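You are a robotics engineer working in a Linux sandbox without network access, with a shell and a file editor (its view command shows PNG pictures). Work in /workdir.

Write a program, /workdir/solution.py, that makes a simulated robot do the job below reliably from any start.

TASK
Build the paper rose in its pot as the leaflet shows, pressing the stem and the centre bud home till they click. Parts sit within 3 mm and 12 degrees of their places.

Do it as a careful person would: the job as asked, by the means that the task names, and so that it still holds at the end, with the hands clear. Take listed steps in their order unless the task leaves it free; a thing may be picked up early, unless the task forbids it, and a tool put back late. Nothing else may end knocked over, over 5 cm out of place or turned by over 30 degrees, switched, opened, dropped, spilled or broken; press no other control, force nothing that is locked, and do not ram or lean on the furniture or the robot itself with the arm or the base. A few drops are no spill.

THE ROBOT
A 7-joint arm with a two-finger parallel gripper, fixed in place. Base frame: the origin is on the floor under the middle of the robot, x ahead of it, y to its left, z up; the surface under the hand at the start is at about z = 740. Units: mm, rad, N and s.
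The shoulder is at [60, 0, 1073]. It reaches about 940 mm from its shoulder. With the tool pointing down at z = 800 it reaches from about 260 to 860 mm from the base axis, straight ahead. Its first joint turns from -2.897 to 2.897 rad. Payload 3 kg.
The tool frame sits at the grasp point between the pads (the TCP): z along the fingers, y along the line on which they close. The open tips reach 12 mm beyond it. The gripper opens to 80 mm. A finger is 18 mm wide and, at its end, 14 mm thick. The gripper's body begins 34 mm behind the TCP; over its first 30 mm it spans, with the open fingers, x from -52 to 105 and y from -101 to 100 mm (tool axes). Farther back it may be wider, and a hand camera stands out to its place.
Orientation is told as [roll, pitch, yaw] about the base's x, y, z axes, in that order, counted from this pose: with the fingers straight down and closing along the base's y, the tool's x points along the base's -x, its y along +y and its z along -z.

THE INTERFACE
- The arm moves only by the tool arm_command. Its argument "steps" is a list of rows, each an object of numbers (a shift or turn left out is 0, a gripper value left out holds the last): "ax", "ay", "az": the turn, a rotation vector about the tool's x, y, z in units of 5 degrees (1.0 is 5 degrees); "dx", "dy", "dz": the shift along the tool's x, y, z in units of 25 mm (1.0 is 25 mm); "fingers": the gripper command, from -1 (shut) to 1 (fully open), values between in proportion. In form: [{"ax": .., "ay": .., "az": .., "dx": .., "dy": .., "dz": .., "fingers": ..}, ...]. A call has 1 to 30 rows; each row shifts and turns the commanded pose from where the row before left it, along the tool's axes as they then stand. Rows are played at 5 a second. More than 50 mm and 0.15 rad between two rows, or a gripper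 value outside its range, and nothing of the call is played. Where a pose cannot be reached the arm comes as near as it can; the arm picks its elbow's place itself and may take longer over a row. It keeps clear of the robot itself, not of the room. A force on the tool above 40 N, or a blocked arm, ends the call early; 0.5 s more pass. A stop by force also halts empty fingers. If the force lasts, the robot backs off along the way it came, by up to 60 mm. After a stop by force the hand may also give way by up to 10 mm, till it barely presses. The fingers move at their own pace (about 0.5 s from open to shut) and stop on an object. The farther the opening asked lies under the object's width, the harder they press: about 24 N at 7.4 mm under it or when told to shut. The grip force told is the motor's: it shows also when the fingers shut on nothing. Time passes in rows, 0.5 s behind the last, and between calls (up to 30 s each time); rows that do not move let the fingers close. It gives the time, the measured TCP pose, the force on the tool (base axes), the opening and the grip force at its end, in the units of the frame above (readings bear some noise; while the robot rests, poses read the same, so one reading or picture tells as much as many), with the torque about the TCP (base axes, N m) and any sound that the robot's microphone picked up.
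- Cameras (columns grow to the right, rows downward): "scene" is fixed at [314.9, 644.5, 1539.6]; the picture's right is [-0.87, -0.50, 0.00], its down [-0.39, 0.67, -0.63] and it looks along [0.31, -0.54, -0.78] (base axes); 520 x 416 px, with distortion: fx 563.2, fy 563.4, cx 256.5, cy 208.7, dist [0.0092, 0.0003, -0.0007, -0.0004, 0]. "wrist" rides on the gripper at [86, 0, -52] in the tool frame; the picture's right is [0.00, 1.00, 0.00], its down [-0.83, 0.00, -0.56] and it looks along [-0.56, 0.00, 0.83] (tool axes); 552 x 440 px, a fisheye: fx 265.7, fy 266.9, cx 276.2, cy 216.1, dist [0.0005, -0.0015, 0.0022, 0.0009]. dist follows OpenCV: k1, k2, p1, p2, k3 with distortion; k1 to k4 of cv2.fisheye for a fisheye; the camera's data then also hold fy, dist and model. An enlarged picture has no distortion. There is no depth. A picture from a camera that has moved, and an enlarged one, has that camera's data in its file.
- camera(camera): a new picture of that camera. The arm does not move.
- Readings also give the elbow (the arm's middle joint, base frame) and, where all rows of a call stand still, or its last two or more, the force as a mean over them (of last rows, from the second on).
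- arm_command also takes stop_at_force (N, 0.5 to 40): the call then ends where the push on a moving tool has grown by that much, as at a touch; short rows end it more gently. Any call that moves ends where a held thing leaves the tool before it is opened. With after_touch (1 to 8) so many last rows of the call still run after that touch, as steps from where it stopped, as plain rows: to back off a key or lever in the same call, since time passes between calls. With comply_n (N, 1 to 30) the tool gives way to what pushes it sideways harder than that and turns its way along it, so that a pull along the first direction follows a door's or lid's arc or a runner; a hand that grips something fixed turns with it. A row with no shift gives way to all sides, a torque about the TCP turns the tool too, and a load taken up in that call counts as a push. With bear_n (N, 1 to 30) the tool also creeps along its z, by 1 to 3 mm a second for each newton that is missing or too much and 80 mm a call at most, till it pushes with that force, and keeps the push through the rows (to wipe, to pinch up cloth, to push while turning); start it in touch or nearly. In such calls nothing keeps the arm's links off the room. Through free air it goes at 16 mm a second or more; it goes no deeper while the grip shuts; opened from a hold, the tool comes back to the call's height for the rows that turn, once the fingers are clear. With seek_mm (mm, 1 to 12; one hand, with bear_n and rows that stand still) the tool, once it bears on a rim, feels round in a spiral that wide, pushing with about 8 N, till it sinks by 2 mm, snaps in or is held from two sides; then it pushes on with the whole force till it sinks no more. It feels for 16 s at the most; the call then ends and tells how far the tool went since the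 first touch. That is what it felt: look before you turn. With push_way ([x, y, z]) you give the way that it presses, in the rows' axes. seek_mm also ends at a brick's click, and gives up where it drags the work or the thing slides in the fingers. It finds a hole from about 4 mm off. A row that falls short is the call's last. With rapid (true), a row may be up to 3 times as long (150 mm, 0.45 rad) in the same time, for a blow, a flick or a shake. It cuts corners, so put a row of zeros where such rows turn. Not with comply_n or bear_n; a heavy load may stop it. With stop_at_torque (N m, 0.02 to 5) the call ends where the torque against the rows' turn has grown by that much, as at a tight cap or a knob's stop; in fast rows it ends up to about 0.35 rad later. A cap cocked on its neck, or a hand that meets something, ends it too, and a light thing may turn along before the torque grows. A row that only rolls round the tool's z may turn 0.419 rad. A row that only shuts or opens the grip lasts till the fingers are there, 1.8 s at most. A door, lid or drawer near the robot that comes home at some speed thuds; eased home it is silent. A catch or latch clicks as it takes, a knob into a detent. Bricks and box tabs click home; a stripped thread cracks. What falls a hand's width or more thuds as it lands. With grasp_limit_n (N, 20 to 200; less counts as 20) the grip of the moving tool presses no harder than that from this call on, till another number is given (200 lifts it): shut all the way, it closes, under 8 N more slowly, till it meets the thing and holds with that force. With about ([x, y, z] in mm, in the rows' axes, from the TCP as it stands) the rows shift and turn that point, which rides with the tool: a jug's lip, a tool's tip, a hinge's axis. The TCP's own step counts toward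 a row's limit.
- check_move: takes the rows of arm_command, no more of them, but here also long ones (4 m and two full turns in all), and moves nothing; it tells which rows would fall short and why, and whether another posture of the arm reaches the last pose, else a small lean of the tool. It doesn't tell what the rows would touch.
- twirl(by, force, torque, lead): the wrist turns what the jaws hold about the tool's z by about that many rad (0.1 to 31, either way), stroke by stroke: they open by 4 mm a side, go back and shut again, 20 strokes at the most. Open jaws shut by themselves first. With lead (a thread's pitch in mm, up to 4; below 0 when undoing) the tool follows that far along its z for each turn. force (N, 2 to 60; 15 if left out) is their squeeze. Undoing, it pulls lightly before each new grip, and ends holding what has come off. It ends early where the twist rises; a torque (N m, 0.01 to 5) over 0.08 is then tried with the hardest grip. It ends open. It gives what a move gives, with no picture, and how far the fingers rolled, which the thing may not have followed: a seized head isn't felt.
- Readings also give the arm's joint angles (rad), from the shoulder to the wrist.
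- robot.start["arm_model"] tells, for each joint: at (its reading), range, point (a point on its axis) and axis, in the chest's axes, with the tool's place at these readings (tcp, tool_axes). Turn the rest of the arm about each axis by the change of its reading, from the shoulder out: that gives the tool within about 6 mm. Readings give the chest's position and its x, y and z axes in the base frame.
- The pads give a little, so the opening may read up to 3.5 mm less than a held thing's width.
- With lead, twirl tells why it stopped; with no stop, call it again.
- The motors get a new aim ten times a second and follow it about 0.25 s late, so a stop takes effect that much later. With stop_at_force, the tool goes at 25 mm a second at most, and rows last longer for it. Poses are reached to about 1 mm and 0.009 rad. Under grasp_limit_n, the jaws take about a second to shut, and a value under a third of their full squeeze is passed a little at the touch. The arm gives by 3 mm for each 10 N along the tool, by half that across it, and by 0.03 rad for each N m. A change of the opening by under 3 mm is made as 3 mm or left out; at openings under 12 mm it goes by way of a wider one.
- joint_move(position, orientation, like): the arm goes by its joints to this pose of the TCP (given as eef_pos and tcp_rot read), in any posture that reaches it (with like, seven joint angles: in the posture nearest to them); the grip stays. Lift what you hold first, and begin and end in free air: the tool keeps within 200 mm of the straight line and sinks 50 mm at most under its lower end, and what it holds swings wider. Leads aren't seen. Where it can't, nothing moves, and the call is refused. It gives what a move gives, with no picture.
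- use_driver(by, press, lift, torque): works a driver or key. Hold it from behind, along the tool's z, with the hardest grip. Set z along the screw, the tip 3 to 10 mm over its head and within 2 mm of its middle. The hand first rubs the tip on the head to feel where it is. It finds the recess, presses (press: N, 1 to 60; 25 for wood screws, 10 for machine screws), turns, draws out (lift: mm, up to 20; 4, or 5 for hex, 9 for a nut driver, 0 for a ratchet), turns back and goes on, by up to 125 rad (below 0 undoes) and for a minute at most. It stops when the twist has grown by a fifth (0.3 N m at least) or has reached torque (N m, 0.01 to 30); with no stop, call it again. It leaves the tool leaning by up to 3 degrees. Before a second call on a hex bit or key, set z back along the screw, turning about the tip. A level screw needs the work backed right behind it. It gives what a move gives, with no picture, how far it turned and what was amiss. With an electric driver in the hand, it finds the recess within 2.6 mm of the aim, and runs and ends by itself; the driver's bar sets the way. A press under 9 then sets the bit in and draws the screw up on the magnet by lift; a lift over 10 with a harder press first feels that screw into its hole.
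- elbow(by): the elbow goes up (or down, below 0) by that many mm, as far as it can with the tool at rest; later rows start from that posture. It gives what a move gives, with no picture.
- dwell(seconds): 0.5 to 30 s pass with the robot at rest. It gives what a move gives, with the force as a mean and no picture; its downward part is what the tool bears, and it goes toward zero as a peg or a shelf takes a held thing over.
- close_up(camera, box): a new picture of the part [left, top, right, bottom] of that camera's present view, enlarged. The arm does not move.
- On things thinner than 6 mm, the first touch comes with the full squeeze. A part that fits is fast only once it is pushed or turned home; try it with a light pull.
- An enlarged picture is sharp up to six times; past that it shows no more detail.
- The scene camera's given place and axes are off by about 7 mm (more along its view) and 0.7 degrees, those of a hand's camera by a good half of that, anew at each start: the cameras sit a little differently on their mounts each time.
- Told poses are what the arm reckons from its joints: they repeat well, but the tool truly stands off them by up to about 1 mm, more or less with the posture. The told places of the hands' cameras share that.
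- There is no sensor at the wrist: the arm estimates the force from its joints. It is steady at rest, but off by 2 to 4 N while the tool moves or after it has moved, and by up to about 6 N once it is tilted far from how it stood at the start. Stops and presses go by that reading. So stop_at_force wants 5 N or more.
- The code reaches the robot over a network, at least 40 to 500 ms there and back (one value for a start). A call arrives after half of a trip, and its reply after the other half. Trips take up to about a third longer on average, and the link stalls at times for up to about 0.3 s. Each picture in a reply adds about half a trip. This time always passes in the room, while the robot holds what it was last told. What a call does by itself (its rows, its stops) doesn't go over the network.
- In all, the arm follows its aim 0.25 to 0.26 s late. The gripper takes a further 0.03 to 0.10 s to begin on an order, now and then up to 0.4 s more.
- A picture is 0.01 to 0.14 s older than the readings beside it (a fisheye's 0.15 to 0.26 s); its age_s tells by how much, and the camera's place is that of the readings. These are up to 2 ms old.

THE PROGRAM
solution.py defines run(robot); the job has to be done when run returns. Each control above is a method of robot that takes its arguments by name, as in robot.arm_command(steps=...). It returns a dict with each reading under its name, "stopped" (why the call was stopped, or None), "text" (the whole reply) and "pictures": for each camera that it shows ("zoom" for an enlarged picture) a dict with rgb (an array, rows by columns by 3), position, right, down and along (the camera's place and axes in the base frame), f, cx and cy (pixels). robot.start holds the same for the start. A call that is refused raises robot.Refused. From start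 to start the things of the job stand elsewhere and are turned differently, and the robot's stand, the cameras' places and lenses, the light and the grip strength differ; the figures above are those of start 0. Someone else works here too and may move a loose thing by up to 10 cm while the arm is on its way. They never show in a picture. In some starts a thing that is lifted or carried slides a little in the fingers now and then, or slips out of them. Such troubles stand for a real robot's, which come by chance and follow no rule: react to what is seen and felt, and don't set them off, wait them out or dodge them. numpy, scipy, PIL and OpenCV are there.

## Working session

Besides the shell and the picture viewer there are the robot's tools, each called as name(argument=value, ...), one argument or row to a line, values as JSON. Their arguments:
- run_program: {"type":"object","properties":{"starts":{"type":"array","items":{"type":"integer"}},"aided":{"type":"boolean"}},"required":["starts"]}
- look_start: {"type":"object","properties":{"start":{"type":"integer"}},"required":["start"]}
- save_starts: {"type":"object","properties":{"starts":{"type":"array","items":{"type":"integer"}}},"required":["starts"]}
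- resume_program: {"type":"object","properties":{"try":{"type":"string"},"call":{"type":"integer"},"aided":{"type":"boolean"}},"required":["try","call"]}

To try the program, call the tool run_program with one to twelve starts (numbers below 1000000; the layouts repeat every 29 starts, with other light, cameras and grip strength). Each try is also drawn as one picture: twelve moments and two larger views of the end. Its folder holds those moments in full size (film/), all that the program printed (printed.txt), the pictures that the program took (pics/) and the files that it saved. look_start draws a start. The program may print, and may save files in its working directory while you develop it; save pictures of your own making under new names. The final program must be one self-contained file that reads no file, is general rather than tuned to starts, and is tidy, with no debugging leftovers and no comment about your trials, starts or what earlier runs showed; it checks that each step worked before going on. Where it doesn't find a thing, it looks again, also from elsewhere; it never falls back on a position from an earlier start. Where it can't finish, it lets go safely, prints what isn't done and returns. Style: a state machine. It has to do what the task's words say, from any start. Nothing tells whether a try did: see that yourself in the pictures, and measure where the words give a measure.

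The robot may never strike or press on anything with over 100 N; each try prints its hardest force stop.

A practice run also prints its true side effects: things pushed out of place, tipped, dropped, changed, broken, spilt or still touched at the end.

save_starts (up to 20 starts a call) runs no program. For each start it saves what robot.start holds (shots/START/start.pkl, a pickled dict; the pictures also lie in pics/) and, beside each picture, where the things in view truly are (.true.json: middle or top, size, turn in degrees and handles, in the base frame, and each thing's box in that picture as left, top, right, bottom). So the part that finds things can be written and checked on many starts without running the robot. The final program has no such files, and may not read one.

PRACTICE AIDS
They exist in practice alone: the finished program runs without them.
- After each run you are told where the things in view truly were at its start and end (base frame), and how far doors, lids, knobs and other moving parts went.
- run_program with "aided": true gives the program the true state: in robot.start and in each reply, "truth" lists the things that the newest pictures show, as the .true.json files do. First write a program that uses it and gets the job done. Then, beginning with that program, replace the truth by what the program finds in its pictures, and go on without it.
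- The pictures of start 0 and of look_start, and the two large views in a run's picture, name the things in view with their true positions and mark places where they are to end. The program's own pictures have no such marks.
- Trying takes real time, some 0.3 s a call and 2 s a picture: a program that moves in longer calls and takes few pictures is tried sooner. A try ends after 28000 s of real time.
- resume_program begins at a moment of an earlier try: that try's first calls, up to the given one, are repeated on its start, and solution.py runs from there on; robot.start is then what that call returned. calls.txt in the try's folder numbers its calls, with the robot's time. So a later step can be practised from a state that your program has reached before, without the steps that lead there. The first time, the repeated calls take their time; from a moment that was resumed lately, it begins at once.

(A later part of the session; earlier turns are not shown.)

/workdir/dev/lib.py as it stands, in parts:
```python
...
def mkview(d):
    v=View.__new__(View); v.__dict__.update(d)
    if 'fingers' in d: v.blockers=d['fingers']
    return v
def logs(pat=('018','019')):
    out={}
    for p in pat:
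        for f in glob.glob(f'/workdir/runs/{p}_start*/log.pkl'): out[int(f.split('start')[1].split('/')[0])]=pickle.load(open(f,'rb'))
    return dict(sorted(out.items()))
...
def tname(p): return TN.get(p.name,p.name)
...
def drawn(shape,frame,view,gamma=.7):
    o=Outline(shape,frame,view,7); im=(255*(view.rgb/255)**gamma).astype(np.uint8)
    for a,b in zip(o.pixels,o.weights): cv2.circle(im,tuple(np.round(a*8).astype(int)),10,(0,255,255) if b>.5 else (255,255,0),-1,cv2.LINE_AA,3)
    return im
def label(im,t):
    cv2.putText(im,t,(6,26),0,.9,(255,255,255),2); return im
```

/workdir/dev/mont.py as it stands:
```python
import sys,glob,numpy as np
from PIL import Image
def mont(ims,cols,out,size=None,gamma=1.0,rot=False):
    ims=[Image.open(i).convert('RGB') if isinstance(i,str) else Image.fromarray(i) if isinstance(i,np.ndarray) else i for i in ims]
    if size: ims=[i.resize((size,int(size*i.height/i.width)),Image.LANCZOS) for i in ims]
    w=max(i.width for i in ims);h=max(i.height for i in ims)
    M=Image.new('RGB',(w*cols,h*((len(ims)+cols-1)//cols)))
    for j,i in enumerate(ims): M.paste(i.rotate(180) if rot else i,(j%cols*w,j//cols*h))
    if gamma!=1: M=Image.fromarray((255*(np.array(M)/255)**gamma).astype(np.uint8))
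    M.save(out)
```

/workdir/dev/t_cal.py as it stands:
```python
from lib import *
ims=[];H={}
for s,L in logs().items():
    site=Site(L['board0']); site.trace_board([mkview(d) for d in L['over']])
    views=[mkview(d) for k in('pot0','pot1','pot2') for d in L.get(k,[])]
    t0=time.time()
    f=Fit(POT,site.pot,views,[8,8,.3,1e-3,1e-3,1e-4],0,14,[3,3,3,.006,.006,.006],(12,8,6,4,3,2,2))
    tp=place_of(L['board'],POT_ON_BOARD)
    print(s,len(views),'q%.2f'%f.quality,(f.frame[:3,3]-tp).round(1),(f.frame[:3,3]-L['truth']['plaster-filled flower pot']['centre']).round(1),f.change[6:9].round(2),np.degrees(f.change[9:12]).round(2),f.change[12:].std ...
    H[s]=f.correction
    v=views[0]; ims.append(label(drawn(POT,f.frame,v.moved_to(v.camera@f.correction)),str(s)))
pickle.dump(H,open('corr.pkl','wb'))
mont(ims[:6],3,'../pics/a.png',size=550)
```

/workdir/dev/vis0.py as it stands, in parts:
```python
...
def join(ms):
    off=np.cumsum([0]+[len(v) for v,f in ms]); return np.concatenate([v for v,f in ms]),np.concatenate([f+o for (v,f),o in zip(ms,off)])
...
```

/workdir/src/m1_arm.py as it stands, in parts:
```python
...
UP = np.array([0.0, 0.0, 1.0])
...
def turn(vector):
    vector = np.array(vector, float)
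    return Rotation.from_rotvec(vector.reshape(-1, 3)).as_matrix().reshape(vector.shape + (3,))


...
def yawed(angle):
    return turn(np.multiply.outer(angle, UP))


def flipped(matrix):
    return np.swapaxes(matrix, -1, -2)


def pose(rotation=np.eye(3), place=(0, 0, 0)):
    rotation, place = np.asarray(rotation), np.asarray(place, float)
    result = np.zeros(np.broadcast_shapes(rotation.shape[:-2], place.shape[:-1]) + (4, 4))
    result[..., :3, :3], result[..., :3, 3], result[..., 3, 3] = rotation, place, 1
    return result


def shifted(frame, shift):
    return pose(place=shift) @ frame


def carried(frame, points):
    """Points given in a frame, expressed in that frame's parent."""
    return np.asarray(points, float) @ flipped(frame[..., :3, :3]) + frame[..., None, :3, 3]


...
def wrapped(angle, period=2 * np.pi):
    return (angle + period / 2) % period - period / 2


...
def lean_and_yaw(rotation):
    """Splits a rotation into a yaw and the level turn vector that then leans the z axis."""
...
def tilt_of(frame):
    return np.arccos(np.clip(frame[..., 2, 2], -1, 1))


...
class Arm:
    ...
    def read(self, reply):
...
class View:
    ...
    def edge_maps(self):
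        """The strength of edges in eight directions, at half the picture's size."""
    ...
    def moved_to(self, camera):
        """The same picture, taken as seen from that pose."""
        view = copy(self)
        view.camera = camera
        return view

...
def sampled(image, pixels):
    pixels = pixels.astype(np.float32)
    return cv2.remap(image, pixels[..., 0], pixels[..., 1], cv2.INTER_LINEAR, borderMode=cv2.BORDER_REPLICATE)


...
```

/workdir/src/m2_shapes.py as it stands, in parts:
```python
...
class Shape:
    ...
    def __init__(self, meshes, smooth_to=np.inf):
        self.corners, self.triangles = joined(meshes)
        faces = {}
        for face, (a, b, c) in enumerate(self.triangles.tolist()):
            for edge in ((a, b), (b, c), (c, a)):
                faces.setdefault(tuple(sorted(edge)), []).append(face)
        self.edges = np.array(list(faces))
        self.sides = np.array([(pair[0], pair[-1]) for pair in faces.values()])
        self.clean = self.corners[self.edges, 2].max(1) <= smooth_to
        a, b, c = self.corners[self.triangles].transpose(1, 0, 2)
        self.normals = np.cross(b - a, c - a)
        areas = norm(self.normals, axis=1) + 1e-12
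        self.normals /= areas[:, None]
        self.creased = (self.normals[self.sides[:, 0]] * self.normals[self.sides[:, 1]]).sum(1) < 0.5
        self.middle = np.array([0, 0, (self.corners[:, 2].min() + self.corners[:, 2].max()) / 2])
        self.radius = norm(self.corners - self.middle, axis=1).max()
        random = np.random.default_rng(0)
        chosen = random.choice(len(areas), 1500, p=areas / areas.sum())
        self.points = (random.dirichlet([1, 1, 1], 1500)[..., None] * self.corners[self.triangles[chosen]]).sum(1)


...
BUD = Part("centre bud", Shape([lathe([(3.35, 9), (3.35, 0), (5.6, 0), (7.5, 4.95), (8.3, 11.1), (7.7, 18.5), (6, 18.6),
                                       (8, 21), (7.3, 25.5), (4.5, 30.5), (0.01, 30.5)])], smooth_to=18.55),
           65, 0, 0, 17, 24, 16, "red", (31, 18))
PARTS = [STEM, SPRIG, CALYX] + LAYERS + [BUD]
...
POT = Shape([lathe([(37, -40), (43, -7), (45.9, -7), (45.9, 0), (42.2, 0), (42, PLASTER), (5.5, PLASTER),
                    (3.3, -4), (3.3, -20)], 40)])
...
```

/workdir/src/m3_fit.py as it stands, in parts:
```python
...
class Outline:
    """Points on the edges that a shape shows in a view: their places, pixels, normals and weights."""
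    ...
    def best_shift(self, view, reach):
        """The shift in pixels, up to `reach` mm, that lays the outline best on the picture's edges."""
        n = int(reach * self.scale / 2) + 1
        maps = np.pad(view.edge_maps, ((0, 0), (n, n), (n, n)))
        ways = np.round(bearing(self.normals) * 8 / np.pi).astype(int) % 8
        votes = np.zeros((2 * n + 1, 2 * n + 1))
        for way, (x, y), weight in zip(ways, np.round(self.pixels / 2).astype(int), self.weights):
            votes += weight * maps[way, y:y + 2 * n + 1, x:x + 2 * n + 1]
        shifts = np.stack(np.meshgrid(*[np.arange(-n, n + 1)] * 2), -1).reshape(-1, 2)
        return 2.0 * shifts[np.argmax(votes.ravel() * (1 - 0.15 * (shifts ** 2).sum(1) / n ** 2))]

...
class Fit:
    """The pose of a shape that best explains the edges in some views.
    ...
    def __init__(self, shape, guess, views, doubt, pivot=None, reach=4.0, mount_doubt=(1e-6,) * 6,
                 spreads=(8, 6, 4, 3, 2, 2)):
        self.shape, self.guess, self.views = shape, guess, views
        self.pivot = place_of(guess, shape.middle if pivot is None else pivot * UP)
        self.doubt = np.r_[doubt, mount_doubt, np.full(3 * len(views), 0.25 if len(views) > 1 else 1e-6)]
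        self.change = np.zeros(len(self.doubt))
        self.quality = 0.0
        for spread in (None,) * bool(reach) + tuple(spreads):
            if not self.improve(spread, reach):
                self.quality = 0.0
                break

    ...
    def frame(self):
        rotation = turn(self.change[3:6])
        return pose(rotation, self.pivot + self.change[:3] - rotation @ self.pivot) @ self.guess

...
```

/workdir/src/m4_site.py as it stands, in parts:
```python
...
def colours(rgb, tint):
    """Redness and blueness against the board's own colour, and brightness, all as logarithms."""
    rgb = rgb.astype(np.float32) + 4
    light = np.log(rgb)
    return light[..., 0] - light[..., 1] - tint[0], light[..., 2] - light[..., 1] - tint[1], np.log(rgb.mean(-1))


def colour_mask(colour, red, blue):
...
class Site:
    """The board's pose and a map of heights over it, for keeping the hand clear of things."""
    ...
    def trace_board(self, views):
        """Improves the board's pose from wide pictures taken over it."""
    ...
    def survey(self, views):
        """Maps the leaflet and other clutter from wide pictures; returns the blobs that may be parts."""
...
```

View /workdir/pics/a.png

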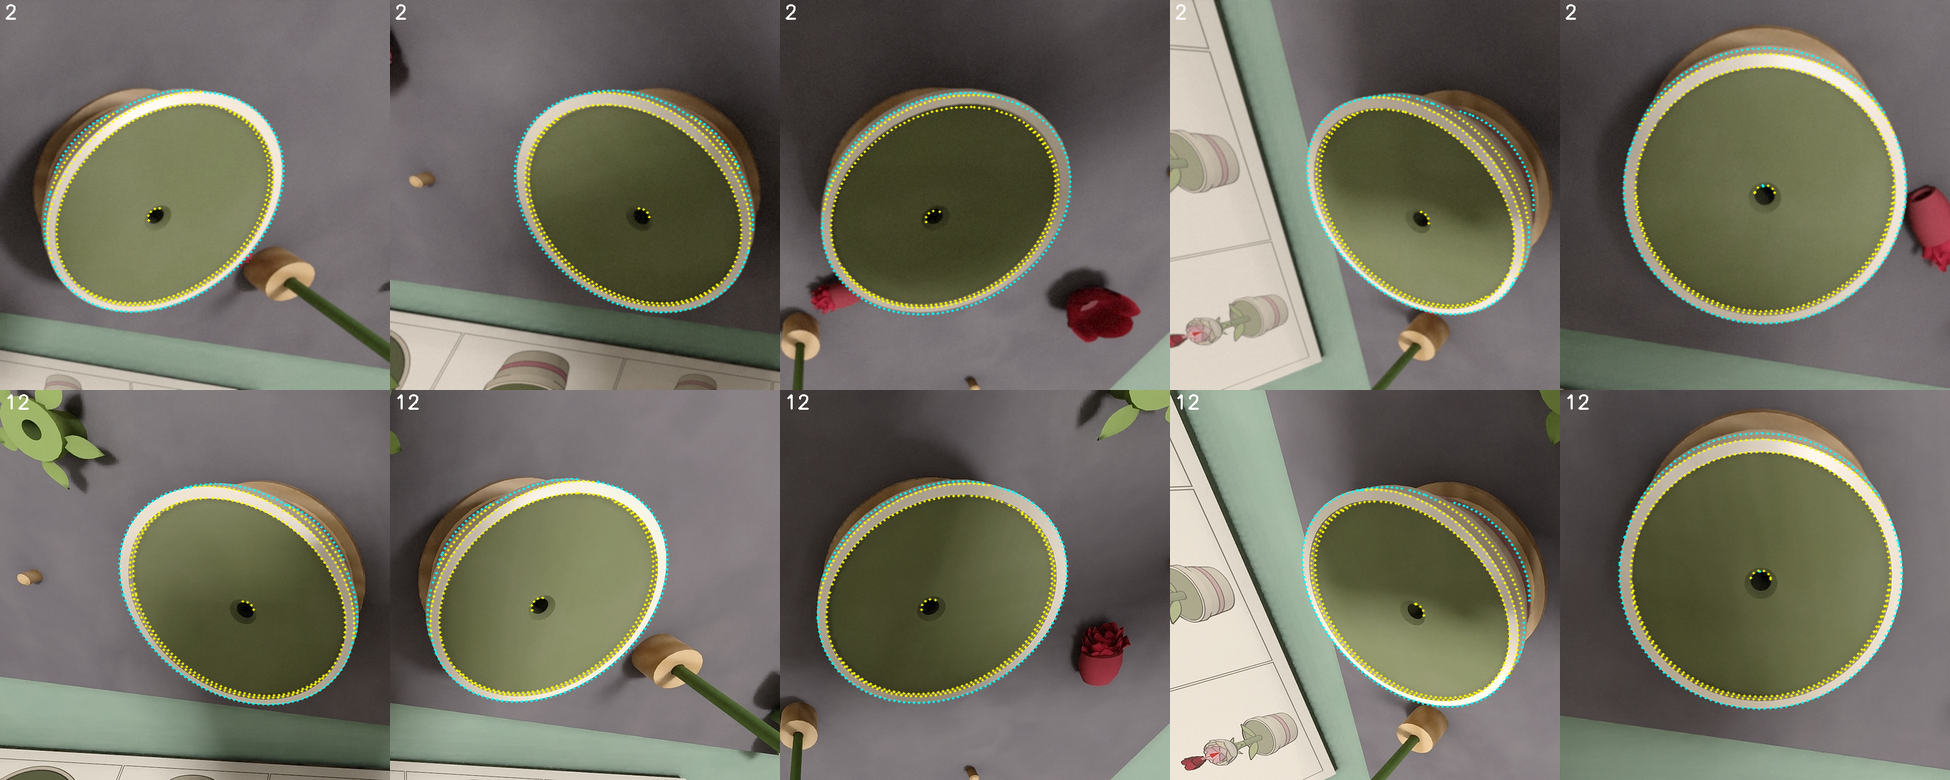

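```bash
cd /workdir/dev; sed -i 's/\.sum(1) < 0.5$/.sum(1) < 0.75/' ../src/m2_shapes.py
python - <<'EOF'
p='/workdir/src/m3_fit.py'; s=open(p).read()
s=s.replace("for spread in (None,) * bool(reach) + tuple(spreads):","for spread in spreads:")
s=s.replace("spreads=(8, 6, 4, 3, 2, 2)):","spreads=(None, 8, 6, 4, 3, 2, 2)):")
open(p,'w').write(s)
EOF
sed -i 's/\[3,3,3,.006,.006,.006\],(12,8,6,4,3,2,2)/[3,3,7,.006,.006,.006],(None,None,None,8,6,4,3,2,2)/' t_cal.py; python t_cal.py
```

```text
0 5 q0.65 [ 0.2 -0.1  0. ] [ 0.2 -0.1 25. ] [ 1.88 -1.26  4.98] [-0.2  -0.02 -0.2 ] 0.12 1.1
1 5 q0.64 [0.2 0.8 0. ] [ 0.2  0.4 25. ] [ 1.94 -4.09 -0.16] [ 0.08  0.21 -0.18] 0.15 1.1
2 5 q0.27 [-2.7  2.8 -0. ] [-2.7  3.4 25. ] [0.28 2.72 6.33] [ 0.27 -0.08  0.15] 0.16 1.0
4 5 q0.66 [ 0.6  0.6 -0. ] [ 0.6  0.6 25. ] [ 1.11  1.41 -1.14] [-0.19 -0.13 -0.44] 0.09 1.0
5 5 q0.67 [ 1.  -0.3  0. ] [ 1.  -0.3 25. ] [-3.73 -2.69 -0.28] [-0.18  0.1   0.1 ] 0.15 1.0
8 5 q0.67 [-0.5  1.3 -0. ] [-0.4  0.8 25. ] [-3.15  1.45 -0.53] [ 0.06 -0.1   0.11] 0.17 1.1
10 5 q0.66 [ 0.1 -0.9  0. ] [ 0.1 -0.9 25. ] [ 1.21 -1.87  0.23] [ 0.07 -0.04 -0.23] 0.16 1.1
11 5 q0.67 [ 0.4 -0.  -0. ] [ 0.4 -0.  25. ] [ 0.37  0.22 -1.81] [-0.03 -0.25  0.05] 0.15 1.0
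12 5 q0.67 [-0.4  1.   0. ] [-0.4  1.  25. ] [1.37 0.12 6.12] [-0.23 -0.48  0.46] 0.13 0.9
16 5 q0.67 [-0.2 -0.2  0. ] [-0.2  0.3 25. ] [-2.34 -2.04 -2.04] [-0.21 -0.38 -0.31] 0.14 1.0
18 5 q0.65 [-0.5  0.5  0. ] [-0.5  0.5 25. ] [ 0.56  1.71 10.06] [-0.22 -0.15 -0.38] 0.14 1.0
19 2 q0.69 [-0.7 -1.9  0. ] [-0.6 -1.4 25. ] [-0.1  -1.27  5.1 ] [-0.16 -0.04 -0.09] 0.1 0.4
26 2 q0.67 [1.2 1.8 0. ] [ 1.3  1.4 25. ] [-0.05 -0.28  1.56] [ 0.24 -0.06 -0.28] 0.11 0.4
28 5 q0.68 [-0.2 -0.6 -0. ] [-0.1 -0.1 25. ] [ 0.3   1.77 -4.9 ] [-0.12  0.07 -0.05] 0.15 1.2
```

```bash
cd /workdir/dev; python - <<'EOF'
p='/workdir/src/m3_fit.py'; s=open(p).read()
s=s.replace("""        for way, (x, y), weight in zip(ways, np.round(self.pixels / 2).astype(int), self.weights):
            votes += weight * maps""","""        for way, (x, y) in zip(ways, np.round(self.pixels / 2).astype(int)):
            votes += maps""")
open(p,'w').write(s)
EOF
python t_cal.py | cut -c1-120
```

```text
0 5 q0.65 [ 0.2 -0.1  0. ] [ 0.2 -0.1 25. ] [ 1.88 -1.26  4.98] [-0.2  -0.02 -0.2 ] 0.12 1.1
1 5 q0.64 [0.2 0.8 0. ] [ 0.2  0.4 25. ] [ 1.94 -4.09 -0.16] [ 0.08  0.21 -0.18] 0.15 1.0
2 5 q0.20 [-1.9  1.5 -0. ] [-1.8  2.  25. ] [-1.37  2.1   6.07] [ 0.26 -0.04  0.14] 0.17 1.0
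4 5 q0.66 [ 0.6  0.6 -0. ] [ 0.6  0.6 25. ] [ 1.11  1.41 -1.14] [-0.19 -0.13 -0.44] 0.09 1.0
5 5 q0.67 [ 1.  -0.3  0. ] [ 1.  -0.3 25. ] [-3.73 -2.69 -0.28] [-0.18  0.1   0.1 ] 0.15 1.0
8 5 q0.67 [-0.5  1.3 -0. ] [-0.4  0.8 25. ] [-3.15  1.45 -0.53] [ 0.06 -0.1   0.11] 0.17 1.0
10 5 q0.66 [ 0.1 -0.9  0. ] [ 0.1 -0.9 25. ] [ 1.21 -1.87  0.23] [ 0.07 -0.04 -0.23] 0.16 1.0
11 5 q0.67 [ 0.4 -0.  -0. ] [ 0.4 -0.  25. ] [ 0.37  0.22 -1.81] [-0.03 -0.25  0.05] 0.15 1.0
12 5 q0.67 [-0.4  1.   0. ] [-0.4  1.  25. ] [1.37 0.12 6.12] [-0.23 -0.48  0.46] 0.13 1.0
16 5 q0.67 [-0.2 -0.2  0. ] [-0.2  0.3 25. ] [-2.34 -2.04 -2.04] [-0.21 -0.38 -0.31] 0.14 1.0
18 5 q0.65 [-0.5  0.5  0. ] [-0.5  0.5 25. ] [ 0.56  1.71 10.06] [-0.22 -0.15 -0.38] 0.14 1.2
19 2 q0.69 [-0.7 -1.9  0. ] [-0.6 -1.4 25. ] [-0.1  -1.27  5.1 ] [-0.16 -0.04 -0.09] 0.1 0.4
26 2 q0.67 [1.2 1.8 0. ] [ 1.3  1.4 25. ] [-0.05 -0.28  1.56] [ 0.24 -0.06 -0.28] 0.11 0.5
28 5 q0.68 [-0.2 -0.6 -0. ] [-0.1 -0.1 25. ] [ 0.3   1.77 -4.9 ] [-0.12  0.07 -0.05] 0.15 1.3
```

```bash
cd /workdir/dev; cat > t_cal2.py <<'EOF'
from lib import *
ims=[];A=logs()
L=A[2]
site=Site(L['board0']); site.trace_board([mkview(d) for d in L['over']])
views=[mkview(d) for k in('pot0','pot1','pot2') for d in L.get(k,[])]
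for v in views:
    o=Outline(POT,site.pot,v); print(o.scale,o.best_shift(v,14),len(o.pixels))
v=views[2]
ims=[drawn(POT,site.pot,v),np.repeat((v.edge_maps.max(0)*255).astype(np.uint8)[...,None],3,2)]
for sp in [(None,),(None,None,None),(None,None,None,8,6,4)]:
    f=Fit(POT,site.pot,views,[8,8,.3,1e-3,1e-3,1e-4],0,14,[3,3,7,.006,.006,.006],sp); print(f.change.round(2))
    ims.append(drawn(POT,f.frame,v.moved_to(shifted(v.camera@f.correction,f.change[18:21]))))
mont(ims,3,'../pics/a.png',size=550)
EOF
python t_cal2.py
```

```text
3.05802940000329 [12. -6.] 333
3.0733153871051817 [-12.   0.] 332
3.0178248765950673 [ 10. -14.] 316
3.0103008469573713 [-14.  -8.] 319
4.08497213178626 [0. 6.] 395
[ 1.57  0.85 -0.03 -0.   -0.   -0.   -0.95  3.06  0.32  0.01 -0.    0.01  3.18 -1.63 -0.16 -2.79  2.34 -0.6   2.08  2.88  1.97 -2.03 -3.1  -0.1  -0.44 -0.5  -1.09]
[ 1.68  1.06 -0.03 -0.   -0.    0.   -1.47  2.82  0.97  0.    0.    0.01  2.9  -1.69 -0.62 -2.44  2.5  -0.01  1.85  2.98  1.4  -1.82 -3.09 -0.38 -0.49 -0.7  -0.38]
[ 2.05  1.52  0.    0.   -0.    0.   -0.77  1.72  5.59  0.   -0.    0.   -0.13  0.37 -0.05  0.07 -0.41 -0.16  0.13 -0.33  0.23 -0.13  0.27  0.35  0.05  0.1  -0.36]
```

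View /workdir/pics/a.png

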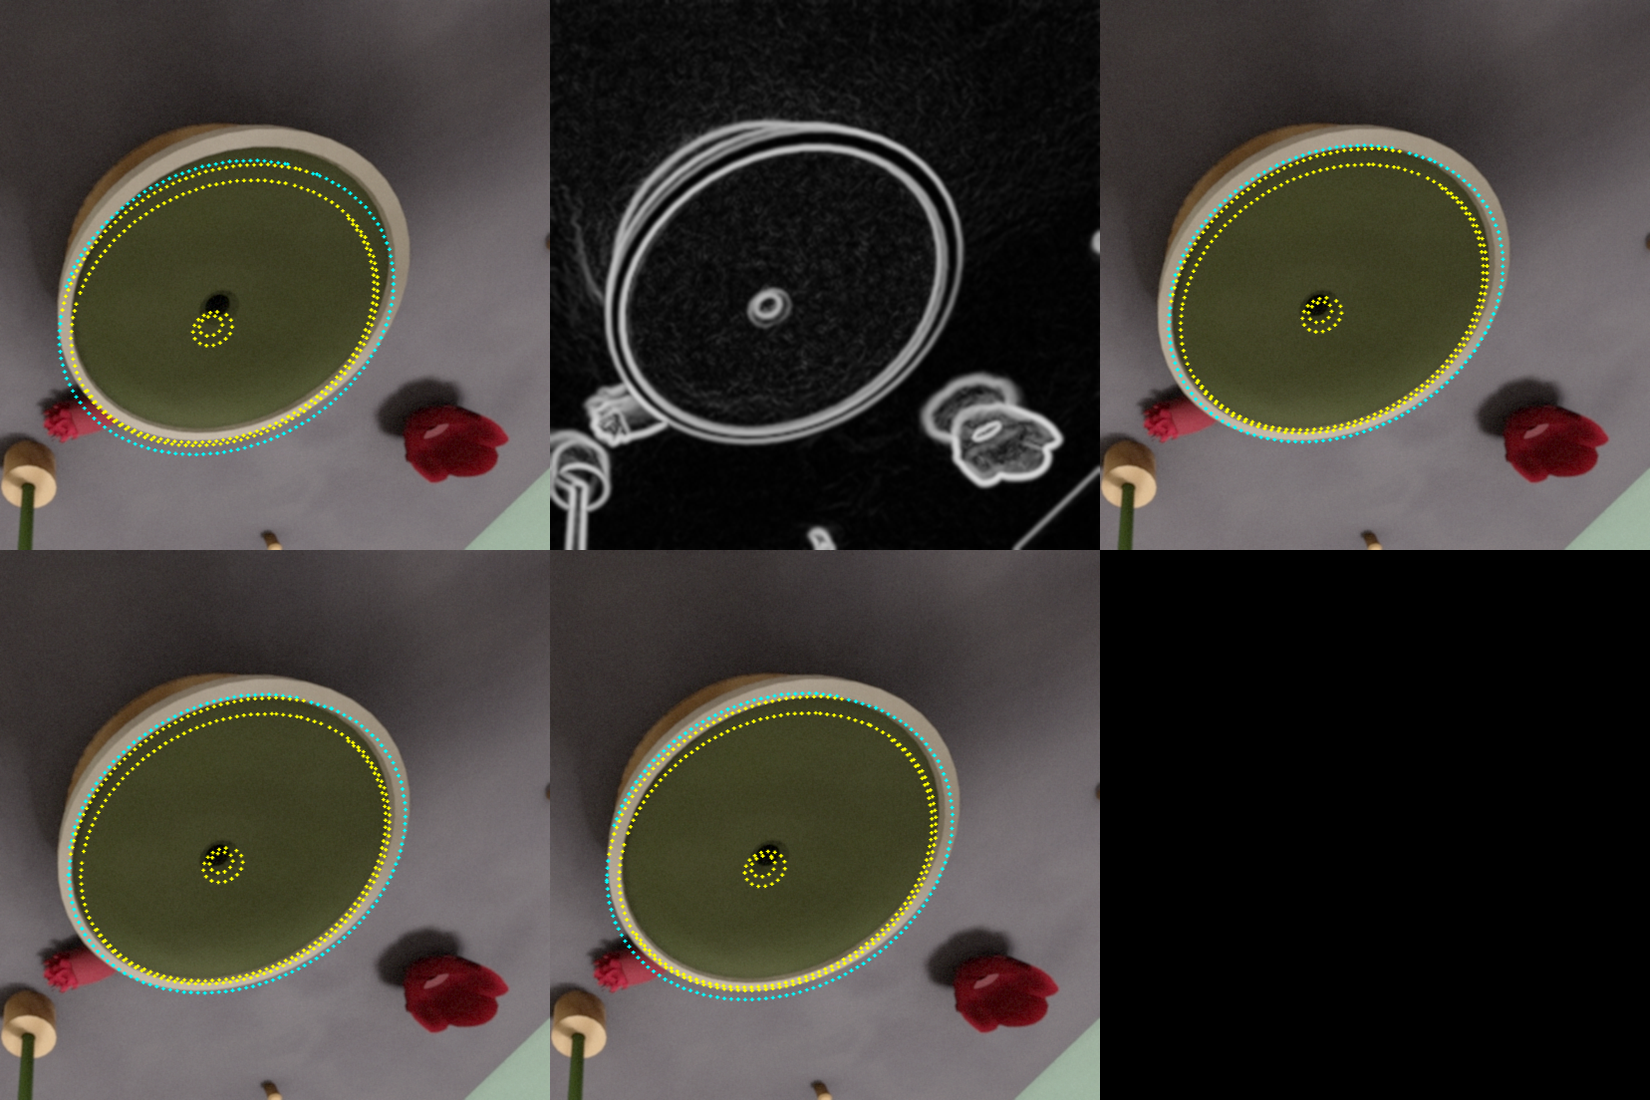

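```bash
cd /workdir/dev; cat > t_cal.py <<'EOF'
from lib import *
ims=[];H={}
for s,L in logs().items():
    site=Site(L['board0']); site.trace_board([mkview(d) for d in L['over']])
    views=[mkview(d) for k in('pot0','pot1','pot2') for d in L.get(k,[])]
    qs=[];fs=[]
    for depth in (0,4,-4,8,-8):
        pre=pose(place=depth*UP)
        f=Fit(POT,site.pot,[v.moved_to(v.camera@pre) for v in views],[8,8,.3,1e-3,1e-3,1e-4],0,14,[3,3,6,.006,.006,.006],(None,None,8,6,4,3,2,2))
        fs.append((f.quality,pre@f.correction,f))
    q,H[s],f=max(fs,key=lambda a:a[0])
    print(s,np.round([a[0] for a in fs],2),(f.frame[:3,3]-L['truth']['plaster-filled flower pot']['centre']).round(1),H[s][:3,3].round(2),np.degrees(f.change[9:12]).round(2))
pickle.dump(H,open('corr.pkl','wb'))
EOF
python t_cal.py
cat > t_mask.py <<'EOF'
from lib import *
A=logs(); ims=[]
for s in map(int,sys.argv[1:]):
    L=A[s]; site=Site(L['board']); site.survey([mkview(d) for d in L['over']])
    for p in PARTS[1:]:
        v=mkview(L[p.name][0]); r,b,l=colours(cv2.GaussianBlur(v.rgb,(0,0),2),site.tint); m=colour_mask(p.colour,r,b)
        im=(255*(v.rgb/255)**.7).astype(np.uint8); e=m&~ndimage.binary_erosion(m,iterations=2); im[e]=(0,255,255); ims.append(label(im,str(s)))
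mont(ims,8,'../pics/a.png',size=245)
EOF
python t_mask.py 0 2 8 10 12 19 28
```

```text
0 [0.65 0.65 0.65 0.65 0.32] [ 0.2 -0.1 25. ] [ 1.89 -1.26  4.96] [-0.2  -0.02 -0.2 ]
1 [0.64 0.64 0.64 0.64 0.64] [ 0.2  0.4 25. ] [ 1.94 -4.09 -0.17] [ 0.08  0.21 -0.18]
2 [0.23 0.64 0.27 0.64 0.28] [-0.8  2.1 25. ] [-1.8   2.57  6.63] [ 0.26 -0.17  0.39]
4 [0.66 0.66 0.66 0.66 0.66] [ 0.6  0.6 25. ] [ 1.11  1.4  -1.13] [-0.19 -0.13 -0.44]
5 [0.67 0.67 0.67 0.67 0.67] [ 1.  -0.3 25. ] [-3.73 -2.69 -0.26] [-0.18  0.1   0.1 ]
8 [0.67 0.67 0.67 0.67 0.66] [-0.4  0.8 25. ] [-3.15  1.45 -0.5 ] [ 0.06 -0.09  0.11]
10 [0.66 0.66 0.66 0.66 0.32] [ 0.1 -0.9 25. ] [ 1.21 -1.88  0.25] [ 0.07 -0.04 -0.23]
11 [0.67 0.67 0.67 0.67 0.67] [ 0.4 -0.  25. ] [ 0.36  0.21 -1.79] [-0.03 -0.25  0.05]
12 [0.67 0.67 0.33 0.67 0.33] [-0.4  1.  25. ] [1.37 0.12 6.12] [-0.23 -0.48  0.46]
16 [0.67 0.67 0.67 0.67 0.67] [-0.2  0.3 25. ] [-2.34 -2.04 -2.05] [-0.21 -0.38 -0.31]
18 [0.56 0.66 0.32 0.66 0.31] [-0.5  0.5 25. ] [ 0.56  1.71 10.07] [-0.22 -0.15 -0.38]
19 [0.69 0.69 0.69 0.69 0.35] [ 0.3 -0.8 25. ] [-0.1  -0.42  5.73] [-0.17 -0.04 -0.09]
26 [0.67 0.67 0.67 0.67 0.32] [ 1.2  1.3 25. ] [-0.05 -0.34  1.49] [ 0.24 -0.06 -0.28]
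28 [0.68 0.68 0.68 0.68 0.68] [-0.1 -0.1 25. ] [ 0.3   1.77 -4.88] [-0.12  0.07 -0.05]
```

View /workdir/pics/a.png

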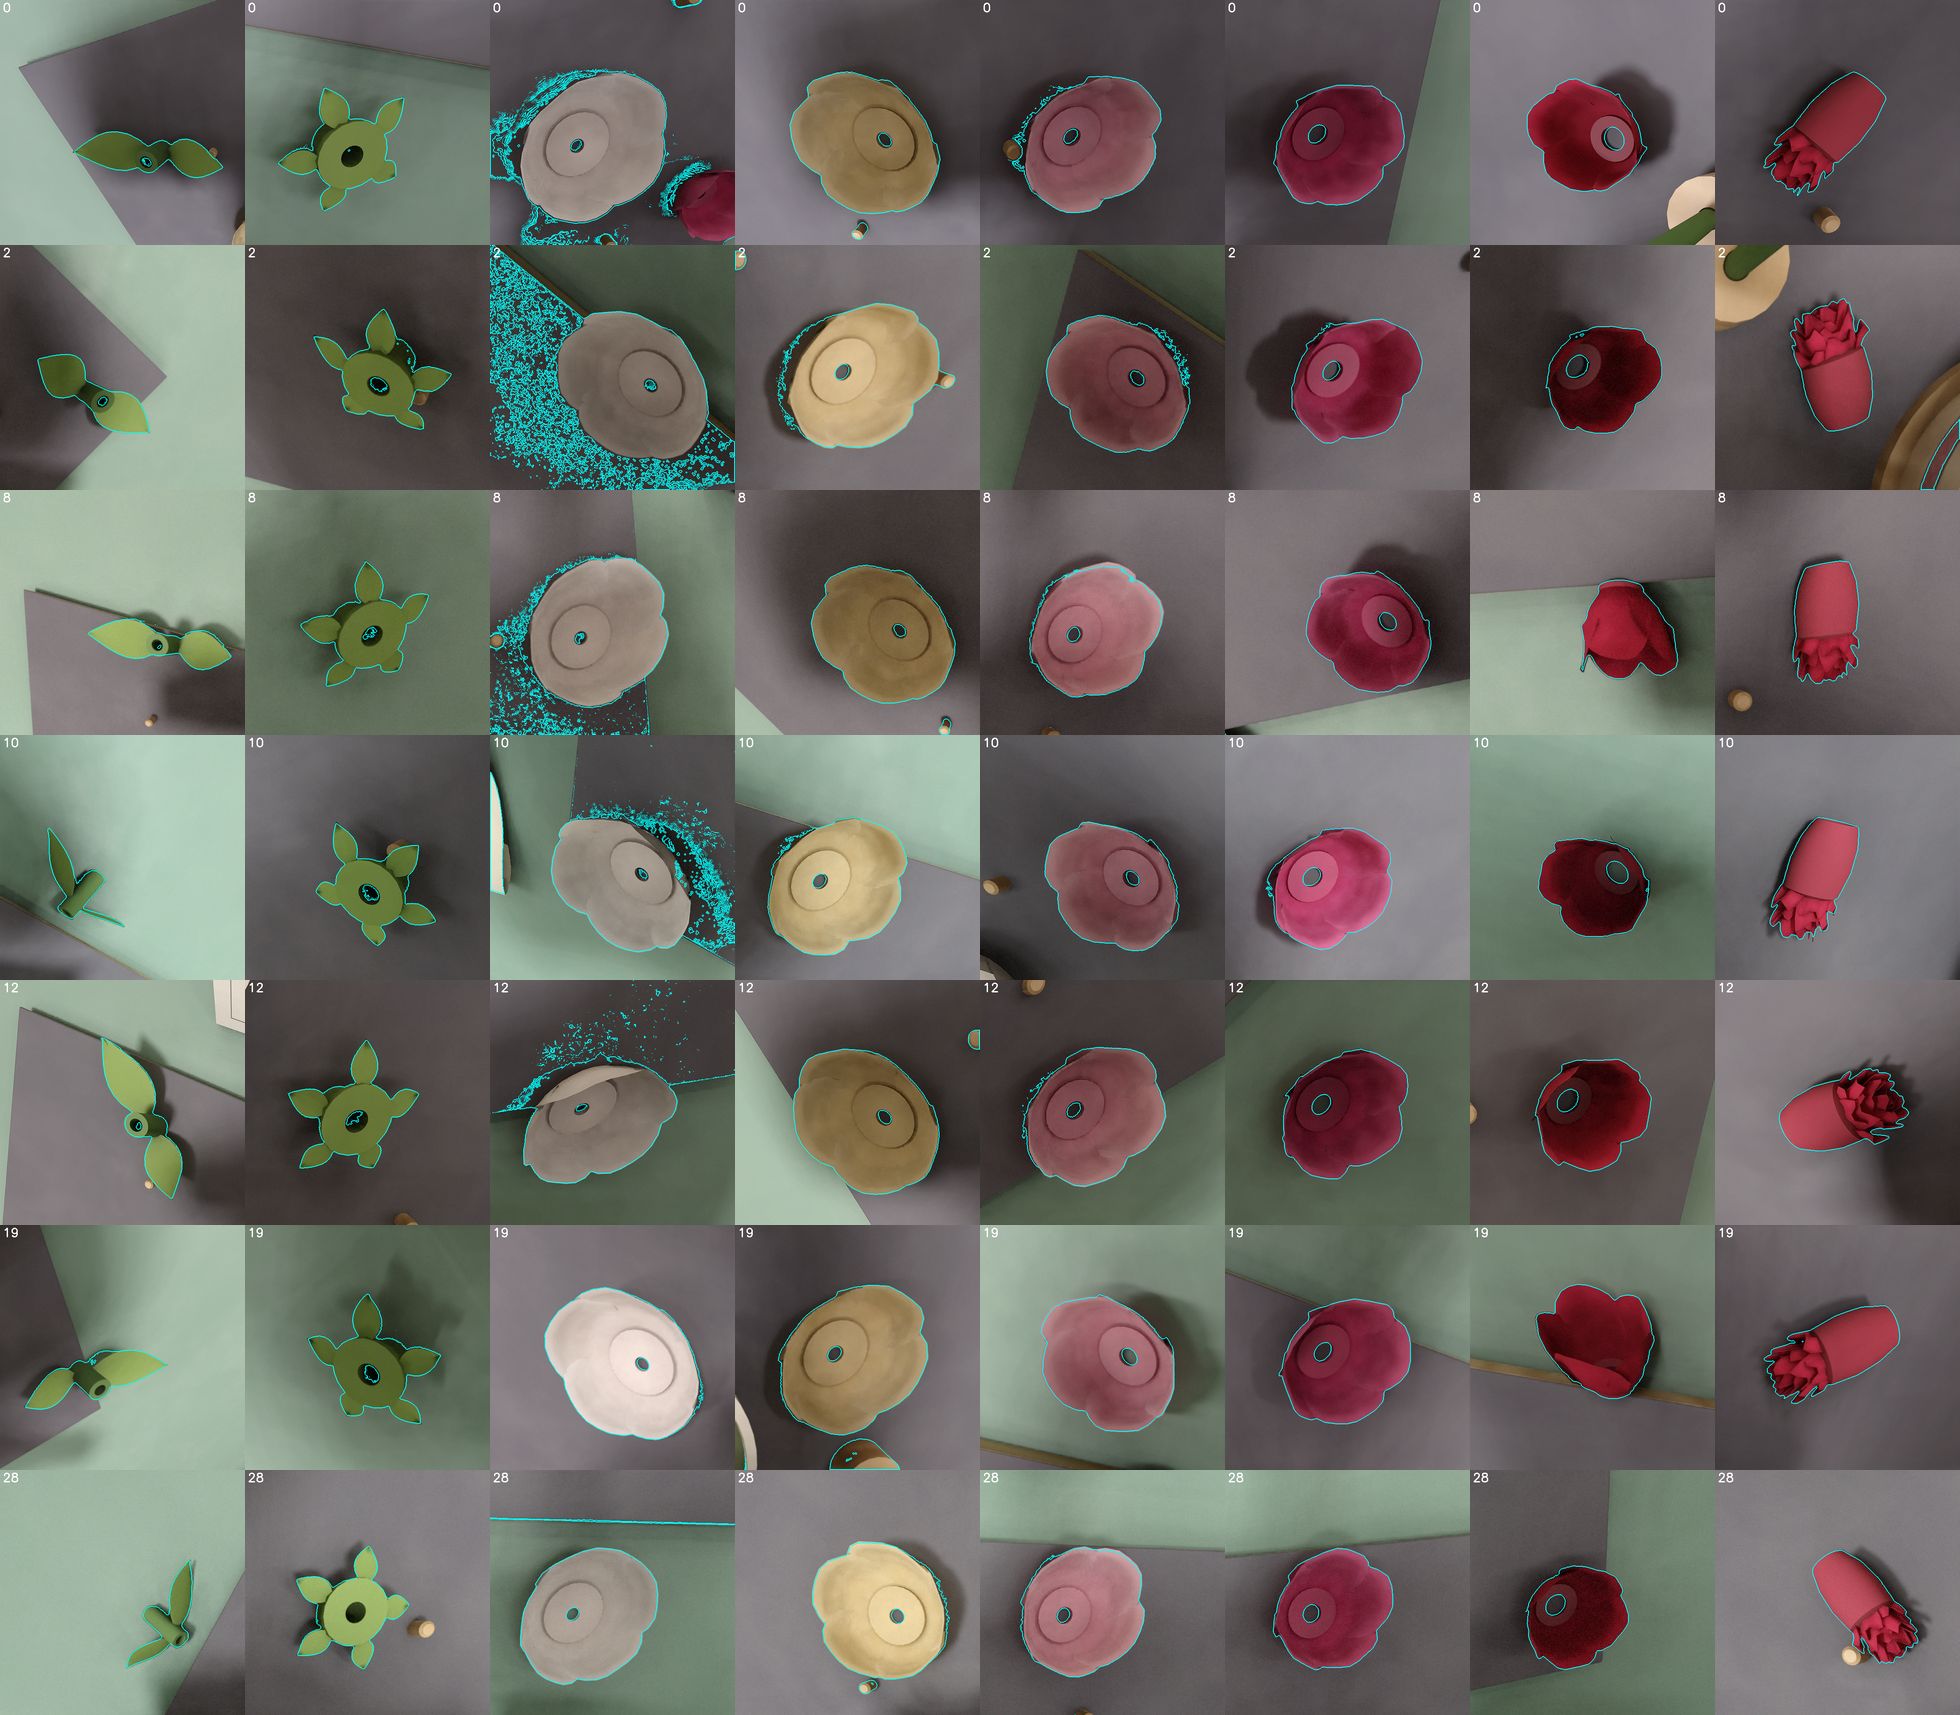

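```bash
cd /workdir/dev; cat >> ../src/m3_fit.py <<'EOF'


def silhouette(part, view, tint, target):
    """The patch of the part's colour that an enlarged view shows at the target, or None."""
    red, blue, light = colours(cv2.GaussianBlur(view.rgb, (0, 0), 2), tint)
    mask = colour_mask(part.colour, red, blue)
    local = view.local(target)
    near = np.zeros(mask.shape, np.uint8)
    scale = view.focus[0] / local[2]
    cv2.circle(near, tuple(view.pixels(local).astype(int).tolist()), int(part.shape.radius * scale), 1, -1)
    near = near.astype(bool)
    if part.colour in ("white", "cream", "pink") and (mask & near).any():
        mask &= light > np.percentile(light[mask & near], 75) - 0.55
    labels, count = ndimage.label(ndimage.binary_opening(mask, iterations=1 if part.colour == "green" else 3))
    areas = np.bincount(labels[near], minlength=count + 1)[1:]
    if not count or areas.max() < 100 * scale ** 2:
        return None
    return ndimage.binary_fill_holes(labels == areas.argmax() + 1)


def all_rotations(period, count=300):
    """Rotations spread evenly over all that look different; the first ones stand upright."""
    index = np.arange(count)
    leans = np.arccos(1 - 2 * index / (count - 1))[:, None] * yawed(2.39996 * index)[..., 0]
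    return (turn(leans)[:, None] @ yawed(np.arange(0, max(period, 0.1) - 1e-6, rad(9)))).reshape(-1, 3, 3)


def matched_frames(part, views, masks, target):
    """Poses of the part in all rotations, each laid on the silhouettes, and its misfit in mm."""
    rotations, ways = all_rotations(part.period), yawed(np.arange(24) * np.pi / 12)[:, :2, 0]
    frames = pose(rotations, target - rotations @ part.shape.middle)
    corners = part.shape.corners[norm(part.shape.corners[:, :2], axis=1) > 3.4].astype(np.float32)
    rims = [cv2.convexHull(cv2.findNonZero(mask.astype(np.uint8)))[:, 0] for mask in masks]
    for _ in range(3):
        rows, errors, shown = [], [], []
        for view, rim in zip(views, rims):
            pixels = view.pixels(carried((inv(view.camera) @ frames).astype(np.float32), corners))
            outmost = rim[(rim @ ways.T).argmax(0)]
            scale = view.focus[0] / view.local(target)[2]
            slopes = np.c_[ways, -(ways * (outmost - view.centre) / view.focus).sum(1)]
            rows.append(slopes @ view.camera[:3, :3].T)
            errors.append(((outmost * ways).sum(1) - (ways @ flipped(pixels)).max(2)) / scale)
            shown.append((pixels, scale))
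        errors = np.concatenate(errors, 1)
        frames = shifted(frames, errors @ np.linalg.pinv(np.concatenate(rows)).T)
    misfit = abs(errors).mean(1)
    for mask, (pixels, scale) in zip(masks, shown):
        outside = sampled(ndimage.distance_transform_edt(~mask).astype(np.float32), pixels) / scale
        misfit += 3 * outside.mean(1) / len(masks)
    return frames, misfit


def difference(part, a, b):
    """The angle between poses of a part, up to its symmetry."""
    lean, yaw = lean_and_yaw(flipped(a[..., :3, :3]) @ b[..., :3, :3])
    return np.hypot(norm(lean, axis=-1), wrapped(yaw, part.period) if part.period else 0)


def roughness(part, frame, views, height):
    """How strong the edges are that the views show at that height of the part's axis."""
    spots = carried(frame, np.array(list(product((-2.5, 0, 2.5), repeat=3))) + height * UP)[None]
    return np.mean([sampled(view.edge_maps.max(0), view.pixels(view.local(spots)) / 2).mean() for view in views])


def pose_on_table(part, views, tint, target, levels):
    """The fit of a loose part to two views, or None. It is likely to rest between those two levels."""
    masks = [silhouette(part, view, tint, target) for view in views]
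    if any(mask is None for mask in masks):
        return None
    frames, misfit = matched_frames(part, views, masks, target)

    def floating(frames):
        lowest = (frames[..., 2, :3] @ part.shape.corners.T).min(-1) + frames[..., 2, 3]
        return np.clip(np.maximum(levels[0] - lowest, lowest - levels[1]) - 1.5, 0, 5)

    misfit += 0.1 * floating(frames)
    fits = []
    for _ in range(7):
        frame = frames[misfit.argmin()]
        misfit[difference(part, frame, frames) < rad(20)] = np.inf
        fits.append(Fit(part.shape, frame, views, [3, 3, 3, 0.2, 0.2, 0.2], spreads=(12, 8, 6, 4, 3, 2, 2)))

    def merit(fit):
        frills = roughness(part, fit.frame, views, 24) - roughness(part, fit.frame, views, 9) if part is BUD else 0
        return fit.quality - 0.02 * floating(fit.frame) + frills

    return max(fits, key=merit)
EOF
cat > t_loc.py <<'EOF'
from lib import *
from multiprocessing import Pool
H=pickle.load(open('corr.pkl','rb')); A=logs()
def job(s):
    L=A[s]; site=Site(L['board']); site.survey([mkview(d) for d in L['over']]); o=[]; R={}
    for p in PARTS[1:]:
        views=[mkview(d) for d in L[p.name]]; views=[v.moved_to(v.camera@H[s]) for v in views]; t=L['truth'][tname(p)]; t0=time.time()
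        f=pose_on_table(p,views,site.tint,np.array(t['centre'])+[5,-4,3],(740,749))
        if f is None: o.append(p.name[:3]+' NONE'); continue
        F=f.frame; W=carried(F,p.shape.corners); lean,yaw=lean_and_yaw(F[:3,:3]); e=(W.min(0)+W.max(0))/2-t['centre']
        o.append('%s q%.2f e%.1f t%d/%d y%d z%.1f'%(p.name[:3],f.quality,norm(e),np.degrees(tilt_of(F)),t.get('tilt',0),np.degrees(wrapped(yaw-rad(t['yaw']),p.period or 1e-3)),W[:,2].min()-740))
        R[p.name]=(F,label(drawn(p.shape,F,views[0]),str(s)))
    print(s,' | '.join(o),'%.1fs'%(time.time()-t0),flush=True); return R
with Pool(2) as P: R=dict(zip(A,P.map(job,list(A),1)))
pickle.dump(R,open('loc.pkl','wb'))
EOF
OMP_NUM_THREADS=1 OPENBLAS_NUM_THREADS=1 python t_loc.py
```

```text
1 lea q0.93 e2.0 t0/0 y0 z7.6 | cal q0.95 e3.9 t0/0 y0 z7.9 | whi q0.77 e1.2 t0/0 y0 z8.3 | cre q0.77 e1.1 t0/0 y-34 z-0.4 | pal q0.83 e1.1 t0/0 y0 z8.4 | dee q0.81 e0.9 t0/0 y35 z8.7 | red q0.84 e0.6 t0/0 y0 z-0.4 | cen q0.87 e1.6 t0/0 y0 z7.5 0.6s
0 lea q0.97 e1.3 t0/0 y0 z7.8 | cal q0.96 e3.8 t0/0 y0 z-0.9 | whi q0.77 e0.5 t0/0 y0 z7.7 | cre q0.82 e0.5 t0/0 y-35 z8.3 | pal q0.83 e0.2 t0/0 y0 z8.3 | dee q0.82 e0.4 t0/0 y-35 z8.5 | red q0.85 e0.6 t0/0 y0 z8.7 | cen q0.92 e1.7 t88/89 y0 z7.4 0.6s
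2 lea q0.95 e2.6 t0/0 y0 z7.3 | cal q0.95 e2.5 t0/0 y0 z7.7 | whi q0.70 e2.2 t0/0 y0 z7.9 | cre q0.72 e2.5 t1/0 y35 z7.6 | pal q0.77 e2.2 t0/0 y-1 z8.3 | dee q0.78 e2.7 t0/0 y-35 z8.3 | red q0.79 e2.3 t0/0 y0 z7.9 | cen q0.86 e2.0 t86/89 y0 z7.8 0.6s
4 lea q0.95 e2.2 t0/0 y0 z7.2 | cal q0.96 e3.2 t0/0 y0 z7.7 | whi q0.70 e1.3 t0/0 y0 z7.4 | cre q0.73 e1.2 t0/0 y-35 z7.7 | pal q0.82 e0.7 t0/0 y0 z8.1 | dee q0.82 e1.0 t0/0 y-35 z-0.8 | red q0.86 e0.7 t0/0 y0 z8.4 | cen q0.91 e2.0 t86/89 y0 z7.3 0.6s
5 lea q0.92 e1.8 t0/0 y0 z7.5 | cal q0.95 e3.1 t0/0 y0 z7.8 | whi q0.72 e4.5 t24/25 y-2 z-0.9 | cre q0.74 e1.1 t0/0 y-35 z7.8 | pal q0.78 e0.9 t0/0 y0 z8.0 | dee q0.80 e1.0 t0/0 y-35 z8.3 | red q0.83 e0.6 t0/0 y0 z8.4 | cen q0.96 e1.1 t86/89 y0 z7.7 0.6s
8 lea q0.93 e1.7 t0/0 y0 z7.6 | cal q0.94 e3.3 t0/0 y0 z-1.2 | whi q0.76 e1.0 t0/0 y1 z7.9 | cre q0.77 e0.6 t0/0 y35 z8.4 | pal q0.82 e0.9 t0/0 y0 z8.6 | dee q0.77 e0.5 t0/0 y-35 z8.5 | red q0.76 e4.4 t59/61 y19 z-1.0 | cen q0.94 e1.6 t88/89 y0 z7.7 0.7s
10 lea q0.27 e14.0 t63/110 y-31 z-20.2 | cal q0.96 e3.2 t0/0 y0 z7.9 | whi q0.74 e0.5 t0/0 y0 z8.4 | cre q0.77 e0.6 t0/0 y-35 z8.2 | pal q0.83 e0.9 t0/0 y0 z8.4 | dee q0.82 e1.3 t0/0 y35 z8.4 | red q0.86 e1.3 t0/0 y0 z-0.8 | cen q0.94 e0.9 t88/89 y0 z8.0 0.6s
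11 lea q0.95 e1.5 t0/0 y0 z7.7 | cal q0.95 e1.7 t0/0 y0 z8.1 | whi q0.72 e0.7 t0/0 y0 z7.9 | cre q0.71 e5.4 t38/38 y-31 z-0.9 | pal q0.82 e0.7 t0/0 y0 z8.2 | dee q0.80 e1.3 t0/0 y-35 z-0.7 | red q0.83 e0.5 t0/0 y0 z8.4 | cen q0.91 e1.3 t86/89 y0 z7.4 0.6s
12 lea q0.95 e1.9 t0/0 y0 z7.7 | cal q0.95 e3.3 t0/0 y0 z8.1 | whi q0.73 e6.2 t29/30 y-4 z-0.9 | cre q0.81 e1.3 t0/0 y-35 z8.3 | pal q0.83 e1.2 t0/0 y0 z8.5 | dee q0.84 e0.7 t0/0 y-34 z-0.3 | red q0.83 e0.9 t0/0 y0 z8.5 | cen q0.94 e2.3 t87/89 y0 z7.8 0.6s
16 lea q0.96 e1.7 t0/0 y0 z7.6 | cal q0.96 e2.5 t0/0 y0 z7.9 | whi q0.76 e0.5 t0/0 y0 z7.7 | cre q0.73 e6.5 t34/35 y-35 z-0.9 | pal q0.86 e0.9 t0/0 y0 z8.5 | dee q0.83 e0.6 t0/0 y-34 z8.4 | red q0.86 e0.9 t0/0 y0 z8.6 | cen q0.95 e1.8 t86/89 y0 z7.7 0.6s
18 lea q0.95 e1.7 t0/0 y0 z7.6 | cal q0.96 e2.2 t0/0 y0 z-1.4 | whi q0.74 e1.0 t0/0 y0 z7.9 | cre q0.72 e5.6 t39/39 y-35 z-0.5 | pal q0.82 e1.3 t0/0 y-1 z8.4 | dee q0.82 e1.3 t0/0 y-34 z-0.3 | red q0.83 e0.9 t0/0 y0 z8.4 | cen q0.93 e1.7 t89/89 y0 z7.4 0.8s
19 lea q0.92 e2.0 t0/0 y0 z7.1 | cal q0.96 e1.5 t0/0 y0 z-1.1 | whi q0.71 e1.3 t0/0 y0 z8.1 | cre q0.76 e0.9 t0/0 y-35 z8.3 | pal q0.81 e0.7 t0/0 y0 z-0.7 | dee q0.79 e0.6 t0/0 y-35 z8.2 | red q0.77 e4.3 t58/59 y7 z-0.9 | cen q0.89 e1.4 t87/89 y0 z7.5 0.6s
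26 lea q0.97 e2.0 t0/0 y0 z7.5 | cal q0.94 e2.4 t0/0 y0 z7.5 | whi q0.76 e1.2 t0/0 y1 z7.5 | cre q0.81 e2.4 t0/0 y-35 z-1.3 | pal q0.84 e2.3 t0/0 y0 z-1.1 | dee q0.81 e1.7 t0/0 y-34 z8.4 | red q0.84 e1.6 t0/0 y0 z7.9 | cen q0.94 e2.0 t87/89 y0 z6.9 0.5s
28 lea q0.46 e11.3 t106/110 y10 z-9.5 | cal q0.93 e3.7 t0/0 y0 z7.7 | whi q0.74 e0.9 t0/0 y0 z-1.5 | cre q0.80 e1.0 t0/0 y-35 z7.7 | pal q0.82 e1.0 t0/0 y0 z8.1 | dee q0.82 e1.5 t0/0 y-34 z8.5 | red q0.81 e1.6 t0/0 y0 z7.8 | cen q0.94 e2.0 t88/89 y0 z6.8 0.9s
```

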